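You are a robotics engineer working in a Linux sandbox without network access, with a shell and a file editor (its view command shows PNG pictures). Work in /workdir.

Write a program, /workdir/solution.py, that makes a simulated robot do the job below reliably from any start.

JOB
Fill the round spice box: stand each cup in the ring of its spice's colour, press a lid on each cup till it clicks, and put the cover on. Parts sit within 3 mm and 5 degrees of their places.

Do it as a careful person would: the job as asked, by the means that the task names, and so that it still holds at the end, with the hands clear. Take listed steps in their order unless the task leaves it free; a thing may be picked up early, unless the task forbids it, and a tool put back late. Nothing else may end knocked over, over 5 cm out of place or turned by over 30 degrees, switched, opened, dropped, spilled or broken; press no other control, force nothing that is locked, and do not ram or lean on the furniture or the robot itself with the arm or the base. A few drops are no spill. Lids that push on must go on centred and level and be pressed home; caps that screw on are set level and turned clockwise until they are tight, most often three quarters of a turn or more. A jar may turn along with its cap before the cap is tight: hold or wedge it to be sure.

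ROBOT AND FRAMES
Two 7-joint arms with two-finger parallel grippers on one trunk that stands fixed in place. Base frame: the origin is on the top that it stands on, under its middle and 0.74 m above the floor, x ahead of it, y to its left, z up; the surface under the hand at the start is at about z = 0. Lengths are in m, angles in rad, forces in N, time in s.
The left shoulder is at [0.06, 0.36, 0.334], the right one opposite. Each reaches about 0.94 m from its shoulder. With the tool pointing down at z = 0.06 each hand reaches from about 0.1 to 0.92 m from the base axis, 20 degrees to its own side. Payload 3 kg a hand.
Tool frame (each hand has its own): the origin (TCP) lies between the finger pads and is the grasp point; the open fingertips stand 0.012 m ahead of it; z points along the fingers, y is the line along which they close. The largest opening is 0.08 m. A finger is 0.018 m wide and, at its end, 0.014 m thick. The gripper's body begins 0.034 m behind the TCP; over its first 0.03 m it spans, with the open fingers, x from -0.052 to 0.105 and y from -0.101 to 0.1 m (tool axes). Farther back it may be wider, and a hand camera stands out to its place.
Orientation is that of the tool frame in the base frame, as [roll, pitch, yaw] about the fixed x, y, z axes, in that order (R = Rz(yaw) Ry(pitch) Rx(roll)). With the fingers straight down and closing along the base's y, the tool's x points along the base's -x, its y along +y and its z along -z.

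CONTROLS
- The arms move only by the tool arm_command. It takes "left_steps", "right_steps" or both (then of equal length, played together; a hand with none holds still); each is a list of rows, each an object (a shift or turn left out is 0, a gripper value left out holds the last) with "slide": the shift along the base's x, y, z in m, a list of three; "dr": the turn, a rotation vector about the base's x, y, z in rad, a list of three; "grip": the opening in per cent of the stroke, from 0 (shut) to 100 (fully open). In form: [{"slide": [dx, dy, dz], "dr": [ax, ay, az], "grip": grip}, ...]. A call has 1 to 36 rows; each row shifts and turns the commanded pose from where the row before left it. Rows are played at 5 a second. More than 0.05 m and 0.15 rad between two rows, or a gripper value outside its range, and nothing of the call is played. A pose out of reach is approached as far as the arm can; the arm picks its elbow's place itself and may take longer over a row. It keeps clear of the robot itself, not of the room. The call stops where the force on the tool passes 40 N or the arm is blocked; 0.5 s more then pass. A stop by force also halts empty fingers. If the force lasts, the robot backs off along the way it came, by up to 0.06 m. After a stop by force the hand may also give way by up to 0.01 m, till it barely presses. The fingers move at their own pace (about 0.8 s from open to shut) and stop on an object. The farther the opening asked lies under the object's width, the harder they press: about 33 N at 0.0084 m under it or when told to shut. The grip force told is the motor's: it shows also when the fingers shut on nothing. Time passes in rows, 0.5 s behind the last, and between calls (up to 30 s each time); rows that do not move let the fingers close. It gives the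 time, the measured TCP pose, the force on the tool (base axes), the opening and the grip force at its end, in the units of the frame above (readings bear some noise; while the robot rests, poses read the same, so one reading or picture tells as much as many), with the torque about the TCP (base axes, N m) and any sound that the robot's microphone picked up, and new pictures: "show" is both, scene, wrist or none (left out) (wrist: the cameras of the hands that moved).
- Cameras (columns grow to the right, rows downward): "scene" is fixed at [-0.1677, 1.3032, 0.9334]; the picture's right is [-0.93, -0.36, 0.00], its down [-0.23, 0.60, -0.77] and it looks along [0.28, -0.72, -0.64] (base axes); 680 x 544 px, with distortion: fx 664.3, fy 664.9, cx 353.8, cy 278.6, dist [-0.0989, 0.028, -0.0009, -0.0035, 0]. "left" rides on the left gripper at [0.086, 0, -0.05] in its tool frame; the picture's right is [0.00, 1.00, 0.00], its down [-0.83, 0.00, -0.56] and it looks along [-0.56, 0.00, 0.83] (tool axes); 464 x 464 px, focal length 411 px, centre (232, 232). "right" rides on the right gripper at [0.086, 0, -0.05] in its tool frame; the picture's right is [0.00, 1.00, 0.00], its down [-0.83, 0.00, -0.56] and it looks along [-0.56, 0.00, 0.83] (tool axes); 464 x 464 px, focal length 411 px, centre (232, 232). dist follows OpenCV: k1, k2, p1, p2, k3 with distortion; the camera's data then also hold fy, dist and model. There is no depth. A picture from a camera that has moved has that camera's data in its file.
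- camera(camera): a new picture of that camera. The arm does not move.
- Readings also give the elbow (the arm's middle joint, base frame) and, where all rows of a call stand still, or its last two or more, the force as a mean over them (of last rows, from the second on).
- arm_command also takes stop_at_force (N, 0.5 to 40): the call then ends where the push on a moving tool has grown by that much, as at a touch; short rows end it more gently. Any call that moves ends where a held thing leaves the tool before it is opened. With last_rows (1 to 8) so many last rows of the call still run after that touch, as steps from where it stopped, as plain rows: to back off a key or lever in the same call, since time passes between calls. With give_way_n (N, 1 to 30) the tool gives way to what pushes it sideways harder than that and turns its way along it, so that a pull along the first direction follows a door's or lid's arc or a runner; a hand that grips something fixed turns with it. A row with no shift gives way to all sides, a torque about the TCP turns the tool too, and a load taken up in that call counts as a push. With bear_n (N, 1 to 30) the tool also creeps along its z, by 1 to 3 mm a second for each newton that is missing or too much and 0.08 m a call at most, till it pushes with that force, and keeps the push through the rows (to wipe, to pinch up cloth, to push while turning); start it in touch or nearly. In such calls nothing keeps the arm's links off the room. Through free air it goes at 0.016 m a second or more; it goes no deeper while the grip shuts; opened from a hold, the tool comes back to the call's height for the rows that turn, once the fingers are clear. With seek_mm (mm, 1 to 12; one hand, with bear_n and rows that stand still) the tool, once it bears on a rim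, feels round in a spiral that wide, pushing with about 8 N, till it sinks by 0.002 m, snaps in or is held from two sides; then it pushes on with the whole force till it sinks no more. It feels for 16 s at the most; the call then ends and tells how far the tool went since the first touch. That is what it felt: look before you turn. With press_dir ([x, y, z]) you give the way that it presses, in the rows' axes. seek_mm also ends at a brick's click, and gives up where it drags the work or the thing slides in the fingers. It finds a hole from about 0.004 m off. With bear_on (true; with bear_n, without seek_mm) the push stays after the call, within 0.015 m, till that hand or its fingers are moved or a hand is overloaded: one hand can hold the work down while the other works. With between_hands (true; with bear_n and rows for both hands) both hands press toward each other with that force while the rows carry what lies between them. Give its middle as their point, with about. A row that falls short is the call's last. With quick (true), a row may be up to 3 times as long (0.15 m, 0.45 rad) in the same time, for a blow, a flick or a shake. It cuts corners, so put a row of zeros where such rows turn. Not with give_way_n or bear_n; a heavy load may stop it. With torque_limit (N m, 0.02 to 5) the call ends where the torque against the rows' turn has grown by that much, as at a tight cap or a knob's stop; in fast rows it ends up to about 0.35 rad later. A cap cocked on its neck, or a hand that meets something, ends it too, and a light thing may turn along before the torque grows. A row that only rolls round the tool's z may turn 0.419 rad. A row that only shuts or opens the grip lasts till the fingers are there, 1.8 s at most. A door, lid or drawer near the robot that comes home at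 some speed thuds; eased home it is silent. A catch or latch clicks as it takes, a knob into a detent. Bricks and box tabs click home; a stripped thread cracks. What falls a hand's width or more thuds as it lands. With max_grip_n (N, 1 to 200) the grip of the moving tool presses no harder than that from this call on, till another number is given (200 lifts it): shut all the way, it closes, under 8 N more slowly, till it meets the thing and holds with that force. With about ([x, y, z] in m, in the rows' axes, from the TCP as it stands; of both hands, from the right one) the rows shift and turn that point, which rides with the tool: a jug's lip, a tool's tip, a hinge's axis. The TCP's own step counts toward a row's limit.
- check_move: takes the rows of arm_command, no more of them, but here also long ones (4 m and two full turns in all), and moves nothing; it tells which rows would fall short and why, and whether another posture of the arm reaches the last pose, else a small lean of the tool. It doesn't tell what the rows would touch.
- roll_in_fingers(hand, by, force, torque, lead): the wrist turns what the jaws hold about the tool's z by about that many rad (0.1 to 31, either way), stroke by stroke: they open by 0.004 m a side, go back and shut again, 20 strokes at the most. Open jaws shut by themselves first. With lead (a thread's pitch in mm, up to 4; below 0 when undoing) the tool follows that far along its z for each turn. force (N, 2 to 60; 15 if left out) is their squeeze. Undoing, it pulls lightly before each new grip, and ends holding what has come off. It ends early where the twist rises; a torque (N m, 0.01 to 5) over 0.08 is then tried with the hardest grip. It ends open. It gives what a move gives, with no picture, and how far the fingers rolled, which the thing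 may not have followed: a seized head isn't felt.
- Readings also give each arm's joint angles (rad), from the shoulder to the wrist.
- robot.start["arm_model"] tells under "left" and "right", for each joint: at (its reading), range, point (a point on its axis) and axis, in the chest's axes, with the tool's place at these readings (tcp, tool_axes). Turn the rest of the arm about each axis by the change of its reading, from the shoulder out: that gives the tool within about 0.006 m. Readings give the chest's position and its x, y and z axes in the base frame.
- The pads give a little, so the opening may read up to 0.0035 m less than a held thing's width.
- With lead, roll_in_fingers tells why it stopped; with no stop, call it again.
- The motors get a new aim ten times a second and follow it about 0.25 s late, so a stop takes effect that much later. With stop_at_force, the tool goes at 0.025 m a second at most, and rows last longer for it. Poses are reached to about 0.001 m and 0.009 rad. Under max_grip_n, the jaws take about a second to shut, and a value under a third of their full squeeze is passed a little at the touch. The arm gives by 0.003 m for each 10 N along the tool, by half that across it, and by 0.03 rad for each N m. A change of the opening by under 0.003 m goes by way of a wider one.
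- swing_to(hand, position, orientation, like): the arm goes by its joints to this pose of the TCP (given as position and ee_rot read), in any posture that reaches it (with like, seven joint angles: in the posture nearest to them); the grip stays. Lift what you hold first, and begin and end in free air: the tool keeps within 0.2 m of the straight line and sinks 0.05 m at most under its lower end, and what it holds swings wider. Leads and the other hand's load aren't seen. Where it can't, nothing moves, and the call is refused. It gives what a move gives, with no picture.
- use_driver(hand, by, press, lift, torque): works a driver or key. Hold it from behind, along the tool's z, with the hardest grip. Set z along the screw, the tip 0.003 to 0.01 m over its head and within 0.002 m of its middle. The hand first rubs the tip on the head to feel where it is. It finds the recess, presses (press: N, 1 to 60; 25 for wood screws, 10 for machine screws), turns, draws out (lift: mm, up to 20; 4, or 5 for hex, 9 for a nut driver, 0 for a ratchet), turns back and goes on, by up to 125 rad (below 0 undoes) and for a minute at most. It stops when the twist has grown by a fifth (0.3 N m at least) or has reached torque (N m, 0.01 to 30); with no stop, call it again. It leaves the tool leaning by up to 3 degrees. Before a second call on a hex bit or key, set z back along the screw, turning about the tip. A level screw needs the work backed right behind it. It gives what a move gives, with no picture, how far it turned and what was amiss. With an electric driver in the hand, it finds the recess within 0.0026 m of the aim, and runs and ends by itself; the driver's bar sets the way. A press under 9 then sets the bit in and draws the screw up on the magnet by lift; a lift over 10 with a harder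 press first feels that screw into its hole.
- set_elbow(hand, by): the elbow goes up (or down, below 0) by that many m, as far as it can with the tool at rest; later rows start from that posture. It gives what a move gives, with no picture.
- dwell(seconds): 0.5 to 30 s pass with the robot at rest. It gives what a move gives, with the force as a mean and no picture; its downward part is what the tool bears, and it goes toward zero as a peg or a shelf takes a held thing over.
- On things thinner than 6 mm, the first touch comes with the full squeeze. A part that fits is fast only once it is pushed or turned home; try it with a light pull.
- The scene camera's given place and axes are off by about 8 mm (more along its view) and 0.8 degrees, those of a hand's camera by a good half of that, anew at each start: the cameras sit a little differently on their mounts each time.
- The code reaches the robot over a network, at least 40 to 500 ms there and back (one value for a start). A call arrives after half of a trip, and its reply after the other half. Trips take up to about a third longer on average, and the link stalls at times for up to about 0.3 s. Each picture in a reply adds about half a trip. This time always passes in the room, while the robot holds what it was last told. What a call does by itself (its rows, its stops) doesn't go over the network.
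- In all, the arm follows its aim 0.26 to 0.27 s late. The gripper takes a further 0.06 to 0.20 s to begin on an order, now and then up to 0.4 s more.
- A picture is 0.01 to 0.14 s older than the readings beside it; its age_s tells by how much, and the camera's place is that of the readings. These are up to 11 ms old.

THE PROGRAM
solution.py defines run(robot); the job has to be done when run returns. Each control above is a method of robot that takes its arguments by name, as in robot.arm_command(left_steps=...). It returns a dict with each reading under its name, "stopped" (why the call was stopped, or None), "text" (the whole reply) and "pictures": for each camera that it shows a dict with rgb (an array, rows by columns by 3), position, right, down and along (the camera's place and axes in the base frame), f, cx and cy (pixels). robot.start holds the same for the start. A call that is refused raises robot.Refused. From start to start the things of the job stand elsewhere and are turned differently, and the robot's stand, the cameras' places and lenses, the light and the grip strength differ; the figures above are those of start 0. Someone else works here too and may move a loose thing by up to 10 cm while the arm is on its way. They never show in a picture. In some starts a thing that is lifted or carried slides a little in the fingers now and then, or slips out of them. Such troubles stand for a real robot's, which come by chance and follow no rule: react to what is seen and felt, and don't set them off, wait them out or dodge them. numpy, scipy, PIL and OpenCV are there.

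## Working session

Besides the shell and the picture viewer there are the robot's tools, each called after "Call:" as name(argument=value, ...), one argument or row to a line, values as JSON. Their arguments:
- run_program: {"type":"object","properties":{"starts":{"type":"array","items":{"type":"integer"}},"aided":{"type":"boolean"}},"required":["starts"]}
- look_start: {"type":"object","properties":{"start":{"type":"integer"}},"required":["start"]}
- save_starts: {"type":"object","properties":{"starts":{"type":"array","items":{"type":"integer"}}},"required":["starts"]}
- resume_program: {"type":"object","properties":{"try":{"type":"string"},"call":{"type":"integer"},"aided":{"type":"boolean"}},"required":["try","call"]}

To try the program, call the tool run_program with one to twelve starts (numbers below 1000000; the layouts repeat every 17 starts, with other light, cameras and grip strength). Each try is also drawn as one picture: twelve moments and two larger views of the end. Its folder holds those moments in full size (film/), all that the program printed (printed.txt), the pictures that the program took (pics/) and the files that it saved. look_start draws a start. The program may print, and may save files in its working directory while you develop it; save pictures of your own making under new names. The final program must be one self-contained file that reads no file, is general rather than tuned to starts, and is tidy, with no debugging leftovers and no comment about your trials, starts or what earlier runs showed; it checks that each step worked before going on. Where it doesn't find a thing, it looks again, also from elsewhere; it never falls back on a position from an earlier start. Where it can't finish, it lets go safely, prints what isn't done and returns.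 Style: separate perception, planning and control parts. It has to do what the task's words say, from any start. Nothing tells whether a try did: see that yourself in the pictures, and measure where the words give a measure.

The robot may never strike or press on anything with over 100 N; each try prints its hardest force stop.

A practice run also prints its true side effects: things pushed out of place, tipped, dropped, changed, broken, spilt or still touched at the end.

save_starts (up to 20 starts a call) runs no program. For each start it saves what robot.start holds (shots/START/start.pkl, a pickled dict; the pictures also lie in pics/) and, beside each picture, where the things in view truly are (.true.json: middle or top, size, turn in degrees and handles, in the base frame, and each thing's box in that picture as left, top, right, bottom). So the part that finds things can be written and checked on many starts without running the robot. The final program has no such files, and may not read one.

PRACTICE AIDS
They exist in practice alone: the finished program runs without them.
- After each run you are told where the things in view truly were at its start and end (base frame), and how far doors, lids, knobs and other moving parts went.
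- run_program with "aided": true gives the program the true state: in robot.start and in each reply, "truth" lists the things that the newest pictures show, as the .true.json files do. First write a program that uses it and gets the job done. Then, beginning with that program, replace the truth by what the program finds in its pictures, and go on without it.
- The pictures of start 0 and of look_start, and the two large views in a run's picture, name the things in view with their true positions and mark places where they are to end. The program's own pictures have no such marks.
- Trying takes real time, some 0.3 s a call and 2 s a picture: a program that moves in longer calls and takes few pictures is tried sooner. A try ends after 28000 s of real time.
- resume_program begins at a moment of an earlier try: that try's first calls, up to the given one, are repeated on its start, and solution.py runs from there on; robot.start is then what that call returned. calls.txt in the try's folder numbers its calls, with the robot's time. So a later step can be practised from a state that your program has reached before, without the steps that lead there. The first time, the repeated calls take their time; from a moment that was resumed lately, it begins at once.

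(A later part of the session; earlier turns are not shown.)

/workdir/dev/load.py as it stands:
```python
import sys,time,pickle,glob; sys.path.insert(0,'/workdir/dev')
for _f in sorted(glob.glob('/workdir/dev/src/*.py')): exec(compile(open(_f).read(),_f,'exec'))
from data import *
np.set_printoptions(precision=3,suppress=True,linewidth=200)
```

```bash
cd /workdir; cat dev/src/e_plan.py
```

```text
# ======================================================================================
# Planning
# ======================================================================================

LIFT = 0.075          # from a grasp or a seat up to where the hand looks and travels
LOOSE_HEIGHT = 0.055  # nothing that may be moved about is taller
TRAVEL_MARGIN = 0.018
CARRY_TILT = 0.12
LEANS = (0.0, 0.15, -0.15, 0.3, -0.3, 0.45, -0.45, 0.6, -0.55, 0.75, 0.86)
LAST_JOINT_STEPS = np.linspace(JOINT_LOW[6] + 0.06, JOINT_HIGH[6] - 0.06, 45)
ANY_YAW = np.radians(np.arange(0, 360, 7.5))
RELAY_COST = 1.5
# Each arm waits high up on its own side, with the fingers down.
WAITING = np.array([-1.45, -0.64, 0.0, 2.36, 0.0, 1.42, -0.2])
WALL_BACK, WALL_SIDE = 0.76, -0.815  # walls are too tall for the map; no part of an arm goes past this x and this y


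def cylinder_distance(points, cylinders):
    """From each point to the nearest upright cylinder (x, y, radius, top, and a tube's bore); below 0 inside."""
    least = np.full(points.shape[:-1], np.inf)
    for x, y, radius, top, *bore in cylinders:
        off_axis, over = np.hypot(points[..., 0] - x, points[..., 1] - y), points[..., 2] - top
        out = np.maximum(off_axis - radius, bore[0] - off_axis) if bore else off_axis - radius
        least = np.minimum(least, np.where((out > 0) & (over > 0), np.hypot(out, over), np.maximum(out, over)))
    return least


def placed(points, position, rotation):
    return position[:, None] + points @ rotation.transpose(0, 2, 1)


def standard_grip(hand, kind, lean, short=0.0):
    """The usual hold on a part; leaning fingers may stop short of its middle by so much."""
    fingertip = 0.012 * np.cos(lean) + 0.009 * abs(np.sin(lean))
    grasp = np.array([0.006 * np.sin(lean) + short * np.sign(lean), 0, SHAPES[kind].grip_height + fingertip])
    return Grip(hand, kind, lean, -grasp @ tool_rotation(0, lean))


def holds_on(part):
    """Where the usual grip could close on a part that lies any way round: its foot, yaws, the width, and a cost.

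    It closes across the part, or between top and bottom if those are about upright; higher holds are less sure.
    """
    shape, upright = SHAPES[part.kind], part.axis[2]
    pads, lying = shape.grip_height + 0.005, np.sqrt(1 - min(upright ** 2, 1))
    closing = np.abs(heading(ANY_YAW + np.pi / 2) @ part.axis)
    across = part.middle + (pads - shape.height / 2) * upright * part.axis
    holds = [(across + higher * UP, closing < 0.2, shape.grip_width, 80 * higher)
             for higher in np.arange(0, 0.011 * lying + 0.005 * (part.kind == "cup") + 1e-4, 0.0045)]
    if lying > 0.8:
        holds += [(part.middle + higher * unit(UP - upright * part.axis), closing > 0.98 * lying, shape.height, 80 * higher - 1)
                  for higher in (0.012, 0.018, 0.023)]
    return [(point - pads * UP, yaws, width, cost) for point, suited, width, cost in holds for yaws in np.array_split(ANY_YAW[suited], 2)]


def open_to_grasp(grip):
    return SHAPES[grip.kind].grip_width + 0.018


def open_to_release(grip):
    return SHAPES[grip.kind].grip_width + 0.0055


def way_up(low, rotation):
    """Three tool positions from a low one up. A leaning hand also backs off, so that its camera sees the spot."""
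    back = -0.7 * LIFT * rotation[..., 2] * LEVEL
    return [low, low + 0.45 * LIFT * UP + 0.2 * back, low + LIFT * UP + back]


def posture_cost(joints):
    """Low for an arm with its elbow up, well bent and far from its joints' ends."""
    margin = joint_margin(joints)
    return ((8 * np.clip(0.4 - margin, 0, None) ** 2 + 120 * np.clip(0.16 - margin, 0, None) ** 2).sum(-1)
            + 0.12 * (joints[..., [2, 4]] ** 2).sum(-1) + 3 * np.clip(1.0 - joints[..., 3], 0, None) ** 2)


def travel_cost(start, goal):
    return 0.12 * np.linalg.norm(goal - start, axis=-1)


@dataclass
class Stance:
    """A way to bring a grip down on a spot: the arm's joints above it and at it."""
    grip: Grip
    foot: np.ndarray
    yaw: float
    high: np.ndarray
    low: np.ndarray
    opening: float
    cost: float
    on_box: bool = False


class Planner:
    """Finds postures and paths that keep clear of the robot, the clutter and the parts."""

    def __init__(self):
        self.random = np.random.default_rng(0)
        self.set_clutter(np.full(MAP_SHAPE[:2], TALL_HEIGHT))

    def set_clutter(self, heights):
        self.heights, solid = heights, heights[..., None] > np.arange(MAP_SHAPE[2]) * MAP_CELL
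        self.clutter = (ndimage.distance_transform_edt(~solid) - ndimage.distance_transform_edt(solid)) * MAP_CELL

    def fixed_distance(self, points):
        cells = np.moveaxis((points - MAP_CORNER) / MAP_CELL, -1, 0)
        return np.minimum.reduce([ndimage.map_coordinates(self.clutter, cells, order=1, mode="nearest"),
                                  cylinder_distance(points, STAND), WALL_BACK - points[..., 0], points[..., 1] - WALL_SIDE])

    def is_cluttered(self, spot):
        return self.fixed_distance(spot[None] * LEVEL + 0.01 * UP)[0] < 0.012

    def arm_clearance(self, hand, joints, other_arm):
        """The least distance of the arm from itself, the other arm and the room; the hand counts for the first two."""
        spheres = arm_spheres(*link_frames(hand, joints))
        a, b = SELF_PAIRS
        own = np.linalg.norm(spheres[:, a] - spheres[:, b], axis=2) - SPHERE_RADIUS[a] - SPHERE_RADIUS[b]
        others = arm_spheres(*link_frames(OTHER[hand], other_arm))[0]
        apart = cdist(spheres.reshape(-1, 3), others) - SPHERE_RADIUS
        apart = apart.min(1).reshape(len(spheres), -1) - SPHERE_RADIUS - 0.015
        links = (SPHERE_LINK >= 2) & (SPHERE_LINK < 7)
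        centres = spheres[:, links]
        room = np.minimum.reduce([self.fixed_distance(centres), centres[..., 2] - LOOSE_HEIGHT, centres[..., 0] + 0.33])
        return np.minimum.reduce([own.min(1), apart.min(1), (room - SPHERE_RADIUS[links]).min(1)])

    def travel_clearance(self, hand, joints, other_arm, grip):
        """The same with the hand and its load, which must pass over all loose things."""
        outline = hand_outline(FULL_OPENING) if grip is None else np.vstack([hand_outline(0.05), grip.outline()])
        points = placed(outline, *tool_pose(hand, joints))
        room = np.minimum(self.fixed_distance(points), points[..., 2] - LOOSE_HEIGHT)
        return np.minimum(room.min(1), self.arm_clearance(hand, joints, other_arm))

    # ---- where the arm stands to grasp, to set down and to look

    def postures(self, hand, position, rotation, margin):
        """All joint solutions (4, poses, steps, 7) over the last joint's range; NaN where there is none."""
        count, steps = len(position), len(LAST_JOINT_STEPS)
        joints = all_postures(hand, position.repeat(steps, 0), rotation.repeat(steps, 0), np.tile(LAST_JOINT_STEPS, count))
        joints[~(joint_margin(joints).min(2) > margin)] = np.nan
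        return joints.reshape(4, count, steps, 7)

    def finger_room(self, way, rotation, cylinders, opening):
        """For each way down, the least gap between the hand and the things round it."""
        middle = way[0].mean(0)
        near = [c for c in cylinders if np.hypot(c[0] - middle[0], c[1] - middle[1]) < c[2] + 0.2]
        gap = np.inf
        for position in way:
            points = placed(hand_outline(opening), position, rotation)
            distance = np.minimum(self.fixed_distance(points), cylinder_distance(points, near))
            gap = np.minimum(gap, np.where(points[..., 2].min(1) > 0.0005, distance.min(1), -1))
        return gap

    def stances(self, grip, foot, yaws, cylinders, opening, margin):
        """The best stances that bring the grip down on a spot between these cylinders.

        A single yaw is one that was chosen before; it may have lost a little of its room since.
        """
        low, rotation = grip.tool_poses(foot, yaws)
        way = way_up(low, rotation)
        gap = self.finger_room(way, rotation, cylinders, opening)
        fits = np.nonzero(gap > (0.0007 if len(yaws) > 1 else -0.0003))[0]
        if not len(fits):
            return []
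        lows, highs = (self.postures(grip.hand, position[fits], rotation[fits], margin) for position in (way[0], way[2]))
        branch, pose, step = np.nonzero(np.abs(lows - highs).max(3) < 0.6)
        lows, highs, pose = lows[branch, pose, step], highs[branch, pose, step], fits[pose]
        cost = (posture_cost(lows) + posture_cost(highs)) / 2 + 0.004 / (gap[pose] + 0.002)
        order = np.argsort(cost)[:500]
        if not len(order):
            return []
        clear = np.minimum(*(self.arm_clearance(grip.hand, joints[order], WAITING) for joints in (lows, highs)))
        cost[order] += 60 * np.clip(0.02 - clear, 0, None)
        chosen = []
        for i in sorted(order[clear > 0.001], key=cost.__getitem__):
            if len(chosen) < 14 and all(np.abs(highs[i] - stance.high).max() > 0.35 for stance in chosen):
                chosen.append(Stance(grip, foot, yaws[pose[i]], highs[i], lows[i], opening, cost[i]))
        return chosen

    def viewpoints(self, hand, target, distance, slant, yaws, start):
        """Postures, best first, from which the camera looks at a point, by so much off the vertical."""
        rotation = tool_rotation(yaws, CAMERA_LEAN - slant)
        sight = rotation @ np.array([-np.sin(CAMERA_LEAN), 0, np.cos(CAMERA_LEAN)])
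        joints = self.postures(hand, target - distance * sight - rotation @ CAMERA_PLACE, rotation, 0.08).reshape(-1, 7)
        joints = joints[~np.isnan(joints[:, 0])]
        joints = joints[np.argsort(posture_cost(joints) + travel_cost(start, joints))[:300]]
        chosen = []
        for posture in joints[self.travel_clearance(hand, joints, WAITING, None) > TRAVEL_MARGIN] if len(joints) else []:
            if all(np.abs(posture - earlier).max() > 0.5 for earlier in chosen):
                chosen.append(posture)
        return chosen[:4]

    def table_stances(self, grip, foot, scene, part=None):
        """For taking this part from the table, or for setting one down on it."""
        cylinders = scene.cylinders(but=part) + (part.cylinders()[:-1] if part else [])
        fingertips = ((hand_outline(open_to_grasp(grip)) - grip.foot) @ grip.axis).min()
        foot = np.r_[foot[:2], max(foot[2], 0.0015 - fingertips)]
        return self.stances(grip, foot, ANY_YAW, cylinders, open_to_grasp(grip), 0.03)

    def still_fits(self, stance, scene, part=None):
        """Whether a stance on the table has its room with things as they are now."""
        cylinders = scene.part_cylinders(but=part) + scene.box.cylinders()
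        return bool(self.stances(stance.grip, stance.foot, np.array([stance.yaw]), cylinders, stance.opening, 0.03))

    def seat_stances(self, grip, scene, ring, yaws=None):
        """For a cup or a lid in this ring, or for the cover on the box."""
        if abs(grip.lean) > 0.5 or grip.askew:
            return []
        box = scene.box
        stances = self.stances(grip, box.seat(grip.kind, ring), box.yaw + ANY_YAW if yaws is None else yaws,
                               scene.part_cylinders() + box.cylinders(but=ring), open_to_release(grip), 0.06)
        return [replace(stance, cost=stance.cost + posture_cost(stance.low) + 6 * grip.lean ** 2, on_box=True)
                for stance in stances]

    def transfers(self, part, scene, ring, joints):
        """Ways to move a part, best first: a stance to take it, and one on which it can then be brought down.

        That is over its seat if the same grip serves there; else over a spot where it can be taken anew.
        """
        seats = {(hand, lean): self.seat_stances(standard_grip(hand, part.kind, lean), scene, ring)
                 for hand in HANDS for lean in LEANS}
        least, finisher = min(((stances[0].cost, hand) for (hand, _), stances in seats.items() if stances), default=(0, None))
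        options = []
        for lean, short in [(lean, 0) for lean in LEANS] + [(lean, 0.004) for lean in LEANS[-3:]]:
            penalty = (1.5 if lean > 0 else 4) * lean ** 2 + 200 * short
            if finisher is None or (len(options) > 8 and sorted(cost for cost, *_ in options)[8] < least + penalty):
                continue
            for hand in HANDS:
                for take in self.table_stances(standard_grip(hand, part.kind, lean, short), part.foot, scene, part):
                    direct = min((seat.cost + travel_cost(take.high, seat.high) for seat in seats[hand, lean]), default=np.inf)
                    cost = take.cost + penalty + travel_cost(joints[hand], take.high) + travel_cost(joints[OTHER[hand]], WAITING)
                    options += [(cost + direct, take, True)] if direct < np.inf else []
                    options.append((cost + least + RELAY_COST, take, False))
        rest = replace(scene, parts=[other for other in scene.parts if other is not part])
        for _, take, direct in sorted(options, key=lambda option: option[0])[:24]:
            grip = take.grip
            puts = self.to_seat(grip, rest, ring, take.high) if direct else self.to_table(grip, scene, take.high, finisher)
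            put = next(puts, None)
            if put:
                yield take, put

    def rescues(self, part, scene, joints):
        """Ways to take a part as it lies, also in a tight spot, and to stand it on the table as upright as can be."""
        shape, options = SHAPES[part.kind], []
        cylinders, tipping = scene.part_cylinders(but=part) + scene.box.cylinders(), np.arctan(2 * shape.radius / shape.height)
        for (foot, yaws, width, doubt), hand, lean, spare in product(holds_on(part), HANDS, LEANS, (0.014, 0.005)):
            grip = standard_grip(hand, part.kind, lean)
            for take in self.stances(grip, foot, yaws, cylinders, width + spare, 0.03)[:4]:
                held = grip.taken(part, grip.tool_poses(take.foot, take.yaw))
                awkward = 6 * (held.askew / tipping) ** 4 + 2 * held.askew + 3 * held.lean ** 2 + 2 * lean ** 2 + doubt - 100 * spare
                options.append((take.cost + travel_cost(joints[hand], take.high) + awkward, take, held))
        for _, take, held in sorted(options, key=lambda option: option[0])[:24]:
            put = next(self.to_table(held, scene, take.high, held.hand), None)
            if put:
                yield take, put

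    def reachable(self, stances, start):
        """Of the best few stances, those to which the load can be carried upright."""
        for stance in sorted(stances, key=lambda stance: stance.cost + travel_cost(start, stance.high))[:3]:
            if self.route(stance.grip.hand, start, stance.high, WAITING, stance.grip, 40):
                yield stance

    def to_seat(self, grip, scene, ring, start):
        yield from self.reachable(self.seat_stances(grip, scene, ring), start)

    def to_table(self, grip, scene, start, next_hand):
        for spot in self.free_spots(grip.kind, scene, tool_pose(grip.hand, start)[0][0], {grip.hand, next_hand}):
            yield from self.reachable(self.table_stances(grip, spot, scene), start)

    def free_spots(self, kind, scene, near, hands):
        """Spots of bare table that are handy for these hands, best first."""
        spots = map_points()[::2, ::2].reshape(-1, 3)
        spots = spots[(np.abs(spots[:, 0] - 0.33) < 0.24) & (np.abs(spots[:, 1] - scene.box.centre[1]) < 0.4)]
        room = np.minimum(cylinder_distance(spots, scene.cylinders()), self.fixed_distance(spots + 0.1 * UP) - 0.02)
        room = np.minimum(room, self.fixed_distance(spots + 0.01 * UP)) - SHAPES[kind].radius
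        cost = 0.5 * np.linalg.norm(spots - near, axis=1) + 15 * np.clip(0.06 - room, 0, None)
        for hand in hands:
            reach = np.linalg.norm((spots - SHOULDER * MIRROR[hand])[:, :2], axis=1)
            cost += 8 * np.clip(np.abs(reach - 0.53) - 0.14, 0, None)
        chosen = []
        for i in np.argsort(cost):
            if len(chosen) < 3 and room[i] > 0.02 and all(np.linalg.norm(spots[i] - spot) > 0.06 for spot in chosen):
                chosen.append(spots[i])
        return chosen

    # ---- how it gets there

    def waiting_posture(self, hand, grip):
        """Out of the other arm's way, with any load upright."""
        return Route(self, hand, WAITING, WAITING, WAITING, grip).levelled(WAITING[None], 0.0)[0]

    def route(self, hand, start, goal, other_arm, grip=None, tries=150):
        """Postures between which the arm can swing by its joints, a load kept upright; None if none are found."""
        return Route(self, hand, start, goal, other_arm, grip).search(tries)


class Route:
    """A search for one path: straight if it can be, else by two trees that grow together."""

    def __init__(self, planner, hand, start, goal, other_arm, grip):
        self.planner, self.hand, self.other_arm, self.grip = planner, hand, other_arm, grip
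        self.ends = np.array([start, goal])
        self.end_clearance = planner.travel_clearance(hand, self.ends, other_arm, grip)
        heights, rotations = tool_pose(hand, self.ends)
        self.floor = heights[:, 2].min() + 0.005
        self.end_tilt = self.tilt(rotations).max() if grip else 0

    def tilt(self, rotation):
        return np.arccos(np.clip((rotation @ self.grip.axis)[:, 2], -1, 1))

    def allowed(self, joints):
        """The margin grows from what the two ends have to the full one."""
        away = np.linalg.norm(joints[:, None] - self.ends, axis=2)
        needed = np.minimum((self.end_clearance - 0.002 + 0.02 * away).min(1), TRAVEL_MARGIN)
        good = self.planner.travel_clearance(self.hand, joints, self.other_arm, self.grip) >= needed
        good &= joint_margin(joints).min(1) > min(0.03, joint_margin(self.ends).min() - 1e-6)
        return good & (self.tilt(tool_pose(self.hand, joints)[1]) <= self.end_tilt + CARRY_TILT) if self.grip else good

    def line(self, a, b, step):
        return np.linspace(a, b, int(np.abs(b - a).max() / step) + 3)

    def levelled(self, joints, slack):
        """The nearest postures with the load upright, but for this slack, and the hand no lower than at the ends."""
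        for _ in range(8):
            position, rotation, jacobian = tool_jacobian(self.hand, joints)
            error = np.clip(self.floor - position[:, 2:], 0, None)
            if self.grip:
                righting = unit(np.cross(rotation @ self.grip.axis, UP) + 1e-12)[:, :2]
                error = np.c_[error, righting * np.clip(self.tilt(rotation) - slack, 0, None)[:, None]]
            joints = np.clip(joints + least_step(jacobian[:, 2:2 + error.shape[1]], error), JOINT_LOW + 0.04, JOINT_HIGH - 0.04)
        return joints

    def advance(self, a, b):
        """The postures that can be passed on the levelled way from a to b, and whether they get there."""
        way = self.line(a, b, 0.05)
        way[1:-1] = self.levelled(way[1:-1], self.end_tilt)
        good = self.allowed(way[1:]) & (np.abs(np.diff(way, axis=0)).max(1) < 0.15)
        return way[1:1 + np.cumprod(good).sum()], good.all()

    def can_swing(self, a, b):
        way = self.line(a, b, 0.03)
        position = tool_pose(self.hand, way)[0]
        straight = np.linspace(position[0], position[-1], len(way))
        return (np.linalg.norm(position - straight, axis=1).max() < 0.12
                and position[:, 2].min() > position[[0, -1], 2].min() - 0.03 and self.allowed(way).all())

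    def shortened(self, way):
        swings, at = [], 0
        while at < len(way) - 1:
            reach = len(way) - 1 - at
            while reach > 1 and not self.can_swing(way[at], way[at + reach]):
                reach = int(reach * 0.75)
            at += reach
            swings.append(way[at])
        return swings

    def search(self, tries):
        start, goal = self.ends
        way, arrived = self.advance(start, goal)
        if arrived:
            return self.shortened([start, *way])
        trees = [[[start]], [[goal]]]  # each a list of ways from its root
        random = self.planner.random
        for attempt in range(tries):
            middle = start + random.uniform(-0.1, 1.1) * (goal - start)
            aim = np.clip(middle + random.normal(0, 0.25 + attempt / 120, (1, 7)), JOINT_LOW, JOINT_HIGH)
            aim = self.levelled(aim, self.end_tilt)[0]
            grown = []
            for tree in trees[::1 if attempt % 2 else -1]:
                branch = min(tree, key=lambda known: np.linalg.norm(known[-1] - aim))
                way, arrived = self.advance(branch[-1], aim)
                if len(way) < 2:
                    break
                tree += [[*branch, *way[:count]] for count in (*range(6, len(way), 6), len(way))]
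                grown.append(tree[-1])
                aim = way[-1]
            if len(grown) == 2 and arrived:
                there, back = grown[::1 if attempt % 2 else -1]
                return self.shortened(there + back[-2::-1])
        return None
```

```bash
cd /workdir; cat dev/rp.py; cat dev/sub.py; grep -n -A28 "INJECT lid" runs/024_start25/notes.txt | cut -c1-260 | head -70
```

```text
exec(open('/workdir/dev/load.py').read())
def note(*a): pass
class Run:
    def __init__(s,d):
        d=(glob.glob(f'/workdir/runs/{d}')+glob.glob(f'/workdir/runs/{d}*'))[0]; D=pickle.load(open(d+'/spy.pkl','rb')); s.pics,s.log=D['pics'],D['log']
    def rgb(s,i): return cv2.imdecode(s.pics[i]['pic']['rgb'],1)
    def view(s,i,corr=None):
        p=s.pics[i]; return View(p['hand'],dict(p['pic'],rgb=s.rgb(i)),p['tool'],p['opening'],p['corr'] if corr is None else corr)
    def scene(s,i):
        p=s.pics[i]; import copy; return Scene(p['box'] and Box(**copy.deepcopy(p['box'])),[Part(**q) for q in p['parts']])
    def load(s,i): return s.pics[i]['load'] and Grip(**s.pics[i]['load'])
    def truth(s,i,name=''): return [t for t in s.pics[i]['truth'] or [] if name in t['name']]
    def im(s,i,k=1): return cv2.resize(s.rgb(i)[...,::-1],None,fx=k,fy=k,interpolation=cv2.INTER_CUBIC)
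def draw(im,v,kind,foot,axis=UP,col=(0,0,255),cyl=()):
    k=im.shape[0]/464; pts,_=outline_of(kind,foot,axis,v.position); pts=foot+pts; pts=pts[in_plain_sight(pts,v.position,cyl)]
    for u in v.project(pts):
        if abs(u).max()<2000: cv2.circle(im,tuple(np.round((u+.5)*k-.5).astype(int).tolist()),1 if k>1.5 else 0,col,-1)
    return im
def sheet(ims,cols,f='/workdir/dev/a.png'):
    ims=list(ims); ims+=[np.zeros_like(ims[0])]*(-len(ims)%cols); cv2.imwrite(f,np.vstack([np.hstack(ims[i:i+cols]) for i in range(0,len(ims),cols)]))
def show(R,a,b,name='xx'):
    for i in range(a-1,b):
        n,k,r=R.log[i]
        if n in('camera','dwell'): print(i+1,n); continue
        h='left' if 'left_steps' in k or k.get('hand')=='left' else 'right'
        st=k.get(h+'_steps')
        print(i+1,n[:5],h,r.get('time_s'),len(st) if st else '', st and np.round(np.sum([s.get('slide',[0,0,0]) for s in st],0),4), r.get(h+'_position'),r.get(h+'_ee_rot'),r.get(h+'_wrist_force'),r.get(h+'_opening'),r.get(h+'_joint angles'),(r.get('stopped') or '')[:70],r.get('heard') or '',[(t['centre'],t['tilt']) for t in r.get('truth') or [] if name in t['name'] and np.linalg.norm(np.array(t['centre'])-r[h+'_position'])<0.16][:8])
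def sub(p,*pairs):
    p='/workdir/dev/src/'+p; s=open(p).read()
    for a,b in pairs:
        if isinstance(a,tuple):
            i=s.index(a[0]); j=s.index(a[1],i) if a[1] else len(s); s=s[:i]+b+s[j:]
        else:
            assert a in s,(p,a); s=s.replace(a,b)
    open(p,'w').write(s)
222:  1175.9 #640 p128 INJECT lid 6 moving
223:INJECT lid 6 moving
224-lid: it has left the fingers
225-  1180.7 #644 p129 looked
226-  1229.0 #682 p140 new spots [ 0.7  -0.52  0.  ] [ 0.5  -0.07  0.  ]
227-  1265.3 #694 p144 fallen?  lid(0.392,-0.094 t0.3) [ 0.39 -0.09  0.04] [-0.11  0.01  0.99] 0.2636715678908826
228-  1303.5 #701 p146 fallen?  lid(0.746,-0.507 t0.4) [ 0.75 -0.51  0.03] [0.79 0.01 0.62] 0.40599737402220065
229-  1349.4 #716 p150 fallen?  lid(0.507,-0.071 t0.6) [ 0.51 -0.07  0.01] [-0.01 -0.03 -1.  ] 0.553171284772053
230-  1349.4 #716 p150 truth [([0.392, -0.028, 0.043], 0), ([0.507, -0.071, 0.006], 180), ([0.336, 0.005, 0.043], 0), ([0.281, -0.092, 0.043], 0), ([0.337, -0.06, 0.043], 0), ([0.336, -0.123, 0.043], 0), ([0.281, -0.027, 0.043], 0)] box [ 0.34 -0.06  0.  ]
231-  1349.4 #716 p150 take  lid(0.507,-0.071 t99.0) [right lean -0.45 yaw 0.52 at [0.507, -0.071, -0.0] c1.5 m0.19] [right lean 0.80 yaw 1.83 at [0.46, -0.22, 0.0] c0.3 m0.65]
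232-lid: the fingers met something on the way down
233-  1401.3 #727 p151 looked
234-  1449.5 #764 p162 new spots [ 0.7  -0.52  0.  ] [ 0.51 -0.07  0.  ] [ 0.41 -0.62  0.  ]
235-  1489.2 #776 p166 fallen?  lid(0.250,-0.088 t0.3) [ 0.24 -0.09  0.03] [-0.93 -0.27  0.25] 0.34210235987211174
236-  1529.8 #784 p168 fallen?  lid(0.744,-0.496 t0.4) [ 0.75 -0.5   0.03] [ 0.79 -0.    0.62] 0.41239407494645386
237-  1582.2 #799 p172 fallen?  lid(0.506,-0.071 t0.5) [ 0.51 -0.07  0.01] [-0.   -0.02 -1.  ] 0.5486654437649268
238-  1582.2 #799 p172 truth [([0.392, -0.028, 0.043], 0), ([0.507, -0.071, 0.006], 180), ([0.336, 0.005, 0.043], 0), ([0.281, -0.092, 0.043], 0), ([0.337, -0.06, 0.043], 0), ([0.336, -0.123, 0.043], 0), ([0.281, -0.027, 0.043], 0)] box [ 0.34 -0.06  0.  ]
239-  1582.2 #799 p172 take  lid(0.506,-0.071 t99.0) [right lean -0.45 yaw 0.52 at [0.506, -0.071, 0.0] c1.3 m0.19] [right lean 0.80 yaw 1.83 at [0.46, -0.22, 0.0] c0.3 m0.65]
240-lid: the fingers met something on the way down
241-  1633.1 #810 p173 looked
242-  1679.9 #847 p184 new spots [ 0.7  -0.52  0.  ] [ 0.5  -0.07  0.  ] [ 0.41 -0.62  0.  ]
243-  1718.8 #859 p188 fallen?  lid(0.507,-0.071 t0.4) [ 0.51 -0.07  0.01] [ 0.   -0.01 -1.  ] 0.359256896825246
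244-  1758.2 #866 p190 fallen?  lid(0.746,-0.492 t0.4) [ 0.75 -0.49  0.03] [0.79 0.   0.62] 0.43114831989999336
245-  1808.2 #880 p194 fallen?  lid(0.506,-0.071 t0.5) [ 0.51 -0.07  0.01] [-0.01 -0.04 -1.  ] 0.5475541466024352
246-  1808.2 #880 p194 truth [([0.392, -0.028, 0.043], 0), ([0.507, -0.071, 0.006], 180), ([0.336, 0.005, 0.043], 0), ([0.281, -0.092, 0.043], 0), ([0.337, -0.06, 0.043], 0), ([0.336, -0.123, 0.043], 0), ([0.281, -0.027, 0.043], 0)] box [ 0.34 -0.06  0.  ]
247-  1808.2 #880 p194 take  lid(0.506,-0.071 t99.0) [right lean -0.45 yaw 0.52 at [0.506, -0.071, 0.0] c1.3 m0.19] [right lean 0.80 yaw 1.83 at [0.46, -0.22, 0.0] c0.3 m0.65]
248-lid: the fingers met something on the way down
249-  1858.6 #891 p195 looked
250-  1911.7 #933 p207 new spots [ 0.51 -0.07  0.  ]
251-  1954.7 #946 p211 fallen?  lid(0.507,-0.071 t0.4) [ 0.51 -0.07  0.01] [-0.01 -0.   -1.  ] 0.36231456093103426
```

```bash
cd /workdir; grep -n -A45 "INJECT lid" runs/024_start31/notes.txt | cut -c1-230 | head -60; echo; grep -n -A50 "INJECT lid" runs/024_start27/notes.txt | cut -c1-230 | head -70
```

```text
163:  1446.7 #669 p141 INJECT lid 1 moving
164:INJECT lid 1 moving
165-lid: it has left the fingers
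166-  1460.2 #676 p142 looked
167-  1512.3 #713 p153 new spots [ 0.71 -0.24  0.  ] [0.7  0.04 0.  ] [0.47 0.1  0.  ] [ 0.41 -0.28  0.  ] [ 0.46 -0.83  0.  ] [ 0.35 -0.86  0.  ]
168-  1560.4 #729 p157 fallen?  lid(0.300,0.228 t0.4) [0.3  0.23 0.04] [0.06 0.14 0.99] 0.36095101949324543
169-  1605.1 #736 p158 truth [([0.356, 0.252, 0.043], 0), ([0.472, 0.104, 0.006], 180)] box [0.36 0.25 0.  ]
170-  1605.1 #736 p158 take  lid(0.165,0.274 t15.7) [right lean -0.45 yaw 2.23 at [0.165, 0.274, 0.0] c1.0 m0.72] [right lean -0.45 yaw 8.79 at [0.408, 0.215, 0.037] c2.0 m0.89]
171-  1616.3 #741 p159 place fix(0.1658,0.2725 s0.75 v1.00) [ 0.87 -1.03  0.  ]
172-  1620.8 #744 p160 place fix(0.1659,0.2724 s0.74 v1.00) [ 0.06 -0.06  0.  ]
173-  1625.7 #747 p160 at grasp [-0.44  0.36  0.09]
174-  1627.5 #748 p160 closed 0.049
175-  1632.7 #752 p161 held [0. 0. 0.] 0.0 0.71
176-  1632.7 #752 p161 seat fix(0.4078,0.2158 s0.69 v0.92) [0.09 0.63 0.  ]
177-  1632.7 #752 p161 box [0.21 0.9  0.  ]
178-  1641.5 #756 p161 entry [-0.88  0.69 11.98]
179-  1644.3 #757 p161 pushed [-0.73  0.09  0.09] 1 [ 0.8 -0.6  0.5] True
180-  1652.3 #762 p162 seated fix(0.4068,0.2160 s0.71 v1.00) [-0.86  0.79  0.  ] 0.26
181-  1652.3 #762 p162 take  lid(0.242,0.467 t15.1) [left lean 0.45 yaw 0.79 at [0.242, 0.467, 0.0] c1.1 m0.20] [left lean 0.45 yaw 6.82 at [0.414, 0.279, 0.037] c2.0 m0.47]
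182-  1680.1 #775 p163 place fix(0.2445,0.4679 s0.56 v1.00) [2.32 0.51 0.  ]
183-  1684.5 #778 p164 place fix(0.2446,0.4679 s0.60 v1.00) [0.07 0.   0.  ]
184-  1688.2 #781 p165 place fix(0.2453,0.4681 s0.69 v0.77) [0.74 0.28 0.  ]
185-  1689.9 #782 p165 at grasp [-0.15 -0.06  0.28]
186-  1691.7 #783 p165 closed 0.0491
187-  1702.6 #790 p166 held [0. 0. 0.] 0.0 0.62
188-  1702.6 #790 p166 seat fix(0.4147,0.2791 s0.56 v0.77) [-0.2   0.41  0.  ]
189-  1702.6 #790 p166 box [0.18 0.36 0.  ]
190-  1712.0 #794 p166 entry [-0.38 -0.03 11.3 ]
191-  1714.7 #795 p166 pushed [ 0.62 -0.23  0.2 ] 1 [-0.5  0.  -1.4] True
192-  1722.8 #800 p167 seated fix(0.4144,0.2791 s0.48 v1.00) [-0.52  0.34  0.  ] 0.31
193-  1722.8 #800 p167 take  lid(0.400,0.677 t14.1) [left lean 0.00 yaw 1.31 at [0.4, 0.677, 0.0] c0.2 m0.58] [left lean 0.00 yaw 5.76 at [0.44, 0.08, 0.0] c0.2 m0.59]
194-  1734.0 #806 p168 place fix(0.4020,0.6776 s0.64 v1.00) [1.67 0.95 0.  ]
195-  1738.2 #809 p169 place fix(0.4020,0.6779 s0.66 v1.00) [0.07 0.26 0.  ]
196-  1741.9 #812 p170 place fix(0.4025,0.6785 s0.65 v0.81) [0.54 0.86 0.  ]
197-  1745.5 #815 p170 at grasp [-0.57  0.27 -1.  ]
198-  1747.3 #816 p170 closed 0.0489
199-  1755.0 #821 p171 held [0. 0. 0.] 0.0 0.71
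200-  1772.5 #829 p172 looked  lid(0.439,0.080 t1.0)
201-  1830.4 #871 p184 new spots [0.48 0.11 0.  ] [ 0.4  -0.29  0.  ] [ 0.65 -0.34  0.  ]
202-  1879.0 #887 p188 fallen?  lid(0.299,0.228 t0.4) [0.3  0.23 0.04] [0.11 0.13 0.99] 0.38014339800675967
203-  1929.2 #899 p192 fallen?  lid(0.471,0.103 t0.4) [0.47 0.1  0.01] [ 0.24 -0.02  0.97] 0.3694499514556622
204-  1990.3 #914 p196 fallen?  lid(0.353,-0.318 t0.4) [ 0.36 -0.32  0.03] [ 0.95 -0.01 -0.32] 0.3936808101312485
205-  1990.3 #914 p196 truth [([0.356, 0.252, 0.043], 0), ([0.472, 0.103, 0.006], 180), ([0.414, 0.278, 0.043], 0), ([0.407, 0.216, 0.043], 0), ([0.44, 0.081, 0.012], 15)] box [0.36 0.25 0.  ]
206-  1990.3 #914 p196 take  lid(0.073,0.501 t13.7) [left lean 0.86 yaw 1.44 at [0.073, 0.501, 0.0] c1.6 m0.18] [left lean 0.86 yaw 4.71 at [0.32, 0.06, 0.0] c1.1 m0.91]
207-  2031.1 #920 p197 place fix(0.0757,0.5008 s0.62 v1.00) [2.79 0.09 0.  ]
208-  2035.7 #923 p198 place fix(0.0760,0.5012 s0.50 v1.00) [0.3  0.45 0.  ]
209-  2039.5 #926 p199 place fix(0.0761,0.5016 s0.64 v0.60) [0.47 0.88 0.  ]

166:  1093.8 #537 p108 INJECT lid 3 moving
167:INJECT lid 3 moving
168-lid: it has left the fingers
169-  1107.7 #544 p109 looked
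170-  1160.2 #581 p120 new spots [ 0.71 -0.39  0.  ] [ 0.23 -0.1   0.  ] [0.73 0.48 0.  ]
171-  1204.9 #596 p124 fallen?  lid(0.282,0.010 t0.4) [0.28 0.01 0.04] [ 0.1  -0.03  0.99] 0.36395462540045254
172-  1251.2 #605 p126 fallen?  lid(0.745,-0.384 t0.4) [ 0.75 -0.38  0.03] [ 0.77 -0.01  0.63] 0.4244421054427088
173-  1318.9 #627 p130 fallen?  lid(0.237,-0.093 t0.3) [ 0.24 -0.09  0.01] [0.02 0.14 0.99] 0.2734115613508141
174-  1318.9 #627 p130 truth [([0.28, 0.071, 0.043], 0), ([0.233, -0.1, 0.006], 180), ([0.334, 0.104, 0.043], 0), ([0.336, 0.04, 0.043], 0)] box [0.34 0.04 0.  ]
175-  1318.9 #627 p130 take  lid(0.095,0.236 t8.0) [right lean -0.55 yaw 1.96 at [0.095, 0.236, 0.0] c0.8 m0.31] [right lean -0.55 yaw 3.40 at [0.16, 0.14, 0.0] c0.6 m0.95]
176-  1357.7 #633 p131 place fix(0.0950,0.2365 s0.76 v1.00) [0.22 0.44 0.  ]
177-  1362.4 #636 p132 place fix(0.0946,0.2376 s0.58 v1.00) [-0.32  1.08  0.  ]
178-  1368.6 #640 p132 at grasp [ 1.02  0.42 -0.45]
179-  1370.5 #641 p132 closed 0.0495
180-  1381.4 #647 p133 held [-0.51  0.    0.29] 0.049 0.52
181-  1397.6 #652 p133 take  lid(0.161,0.140 t99.0) [right lean 0.00 yaw 3.27 at [0.161, 0.14, -0.0] c0.1 m0.73] [right lean 0.00 yaw 2.63 at [0.281, 0.008, 0.037] c1.2 m0.43]
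182-  1406.4 #657 p134 place fix(0.1616,0.1412 s0.76 v1.00) [0.75 0.68 0.  ]
183-  1410.9 #660 p135 place fix(0.1614,0.1412 s0.78 v1.00) [-0.12  0.06  0.  ]
184-  1414.8 #663 p136 place fix(0.1611,0.1412 s0.77 v0.76) [-0.5  0.   0. ]
185-  1418.7 #666 p136 at grasp [ 0.91 -0.    0.6 ]
186-  1420.6 #667 p136 closed 0.049
187-  1425.9 #671 p137 held [0. 0. 0.] 0.0 0.74
188-  1425.9 #671 p137 seat fix(0.2806,0.0075 s0.69 v0.92) [-0.18 -0.27  0.  ]
189-  1425.9 #671 p137 box [ 0.06 -0.63  0.  ]
190-  1432.8 #674 p137 entry [-0.17 -0.28 10.7 ]
191-  1434.7 #675 p137 pushed [0.43 0.02 4.8 ] 0 [ 0.5  0.  -0.1] True
192-  1441.4 #676 p137 worked [-0.22  0.39 -0.1 ] [-0.4 -1.3  3.2]
193-  1442.7 #677 p137 pushed [-0.22  0.29 -0.  ] 1 [1.  0.2 0.7] True
194-  1450.8 #682 p138 seated fix(0.2804,0.0084 s0.71 v1.00) [-0.3   0.61  0.  ] 0.27
195-  1450.8 #682 p138 take  lid(0.373,-0.200 t6.7) [right lean 0.00 yaw 2.62 at [0.373, -0.2, 0.0] c0.4 m0.23] [right lean 0.00 yaw 2.63 at [0.336, -0.023, 0.037] c1.2 m0.45]
196-  1460.3 #686 p139 place fix(0.3732,-0.1995 s0.76 v1.00) [0.08 0.45 0.  ]
197-  1464.6 #689 p140 place fix(0.3735,-0.1995 s0.80 v1.00) [0.24 0.12 0.  ]
198-  1468.6 #692 p141 place fix(0.3731,-0.1993 s0.74 v0.79) [-0.1  0.3  0. ]
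199-  1472.8 #695 p141 at grasp [-0.68  0.73  0.3 ]
200-  1474.7 #696 p141 closed 0.0491
201-  1480.6 #700 p142 held [0. 0. 0.] 0.0 0.68
202-  1480.6 #700 p142 seat fix(0.3361,-0.0228 s0.64 v0.92) [0.09 0.27 0.  ]
203-  1480.6 #700 p142 box [-0.16  0.06  0.  ]
204-  1489.5 #704 p142 entry [ 0.64 -0.5  11.9 ]
205-  1491.8 #705 p142 pushed [-0.56 -0.3   4.8 ] 0 [ 0.5 -0.3 -1.1] True
206-  1498.4 #706 p142 worked [-0.2  -0.41 -0.  ] [-1.8  0.2  2.7]
207-  1499.7 #707 p142 pushed [-0.18 -0.43 -0.  ] 1 [ 0.4 -0.2  0.7] True
208-  1507.7 #712 p143 seated fix(0.3361,-0.0231 s0.76 v1.00) [0.15 0.   0.  ] 0.3
209-  1507.7 #712 p143 take  lid(0.506,0.110 t4.5) [right lean -0.15 yaw 0.00 at [0.506, 0.11, 0.0] c0.4 m0.95] [right lean -0.15 yaw 6.81 at [0.39, 0.009, 0.037] c1.4 m0.55]
210-  1518.8 #716 p144 place fix(0.5073,0.1092 s0.74 v1.00) [ 0.9  -0.67  0.  ]
211-  1523.4 #719 p145 place fix(0.5073,0.1092 s0.71 v1.00) [0.06 0.   0.  ]
212-  1527.3 #722 p146 place fix(0.5081,0.1086 s0.50 v0.88) [ 0.79 -0.59  0.  ]
213-  1529.1 #723 p146 at grasp [ 0.18 -0.56  0.09]
214-  1530.8 #724 p146 closed 0.0492
215-  1536.4 #728 p147 held [0. 0. 0.] 0.0 0.68
216-  1536.4 #728 p147 seat fix(0.3898,0.0091 s0.71 v0.92) [-1.06 -0.26  0.  ]
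217-  1536.4 #728 p147 box [-0.62  0.03  0.  ]
```

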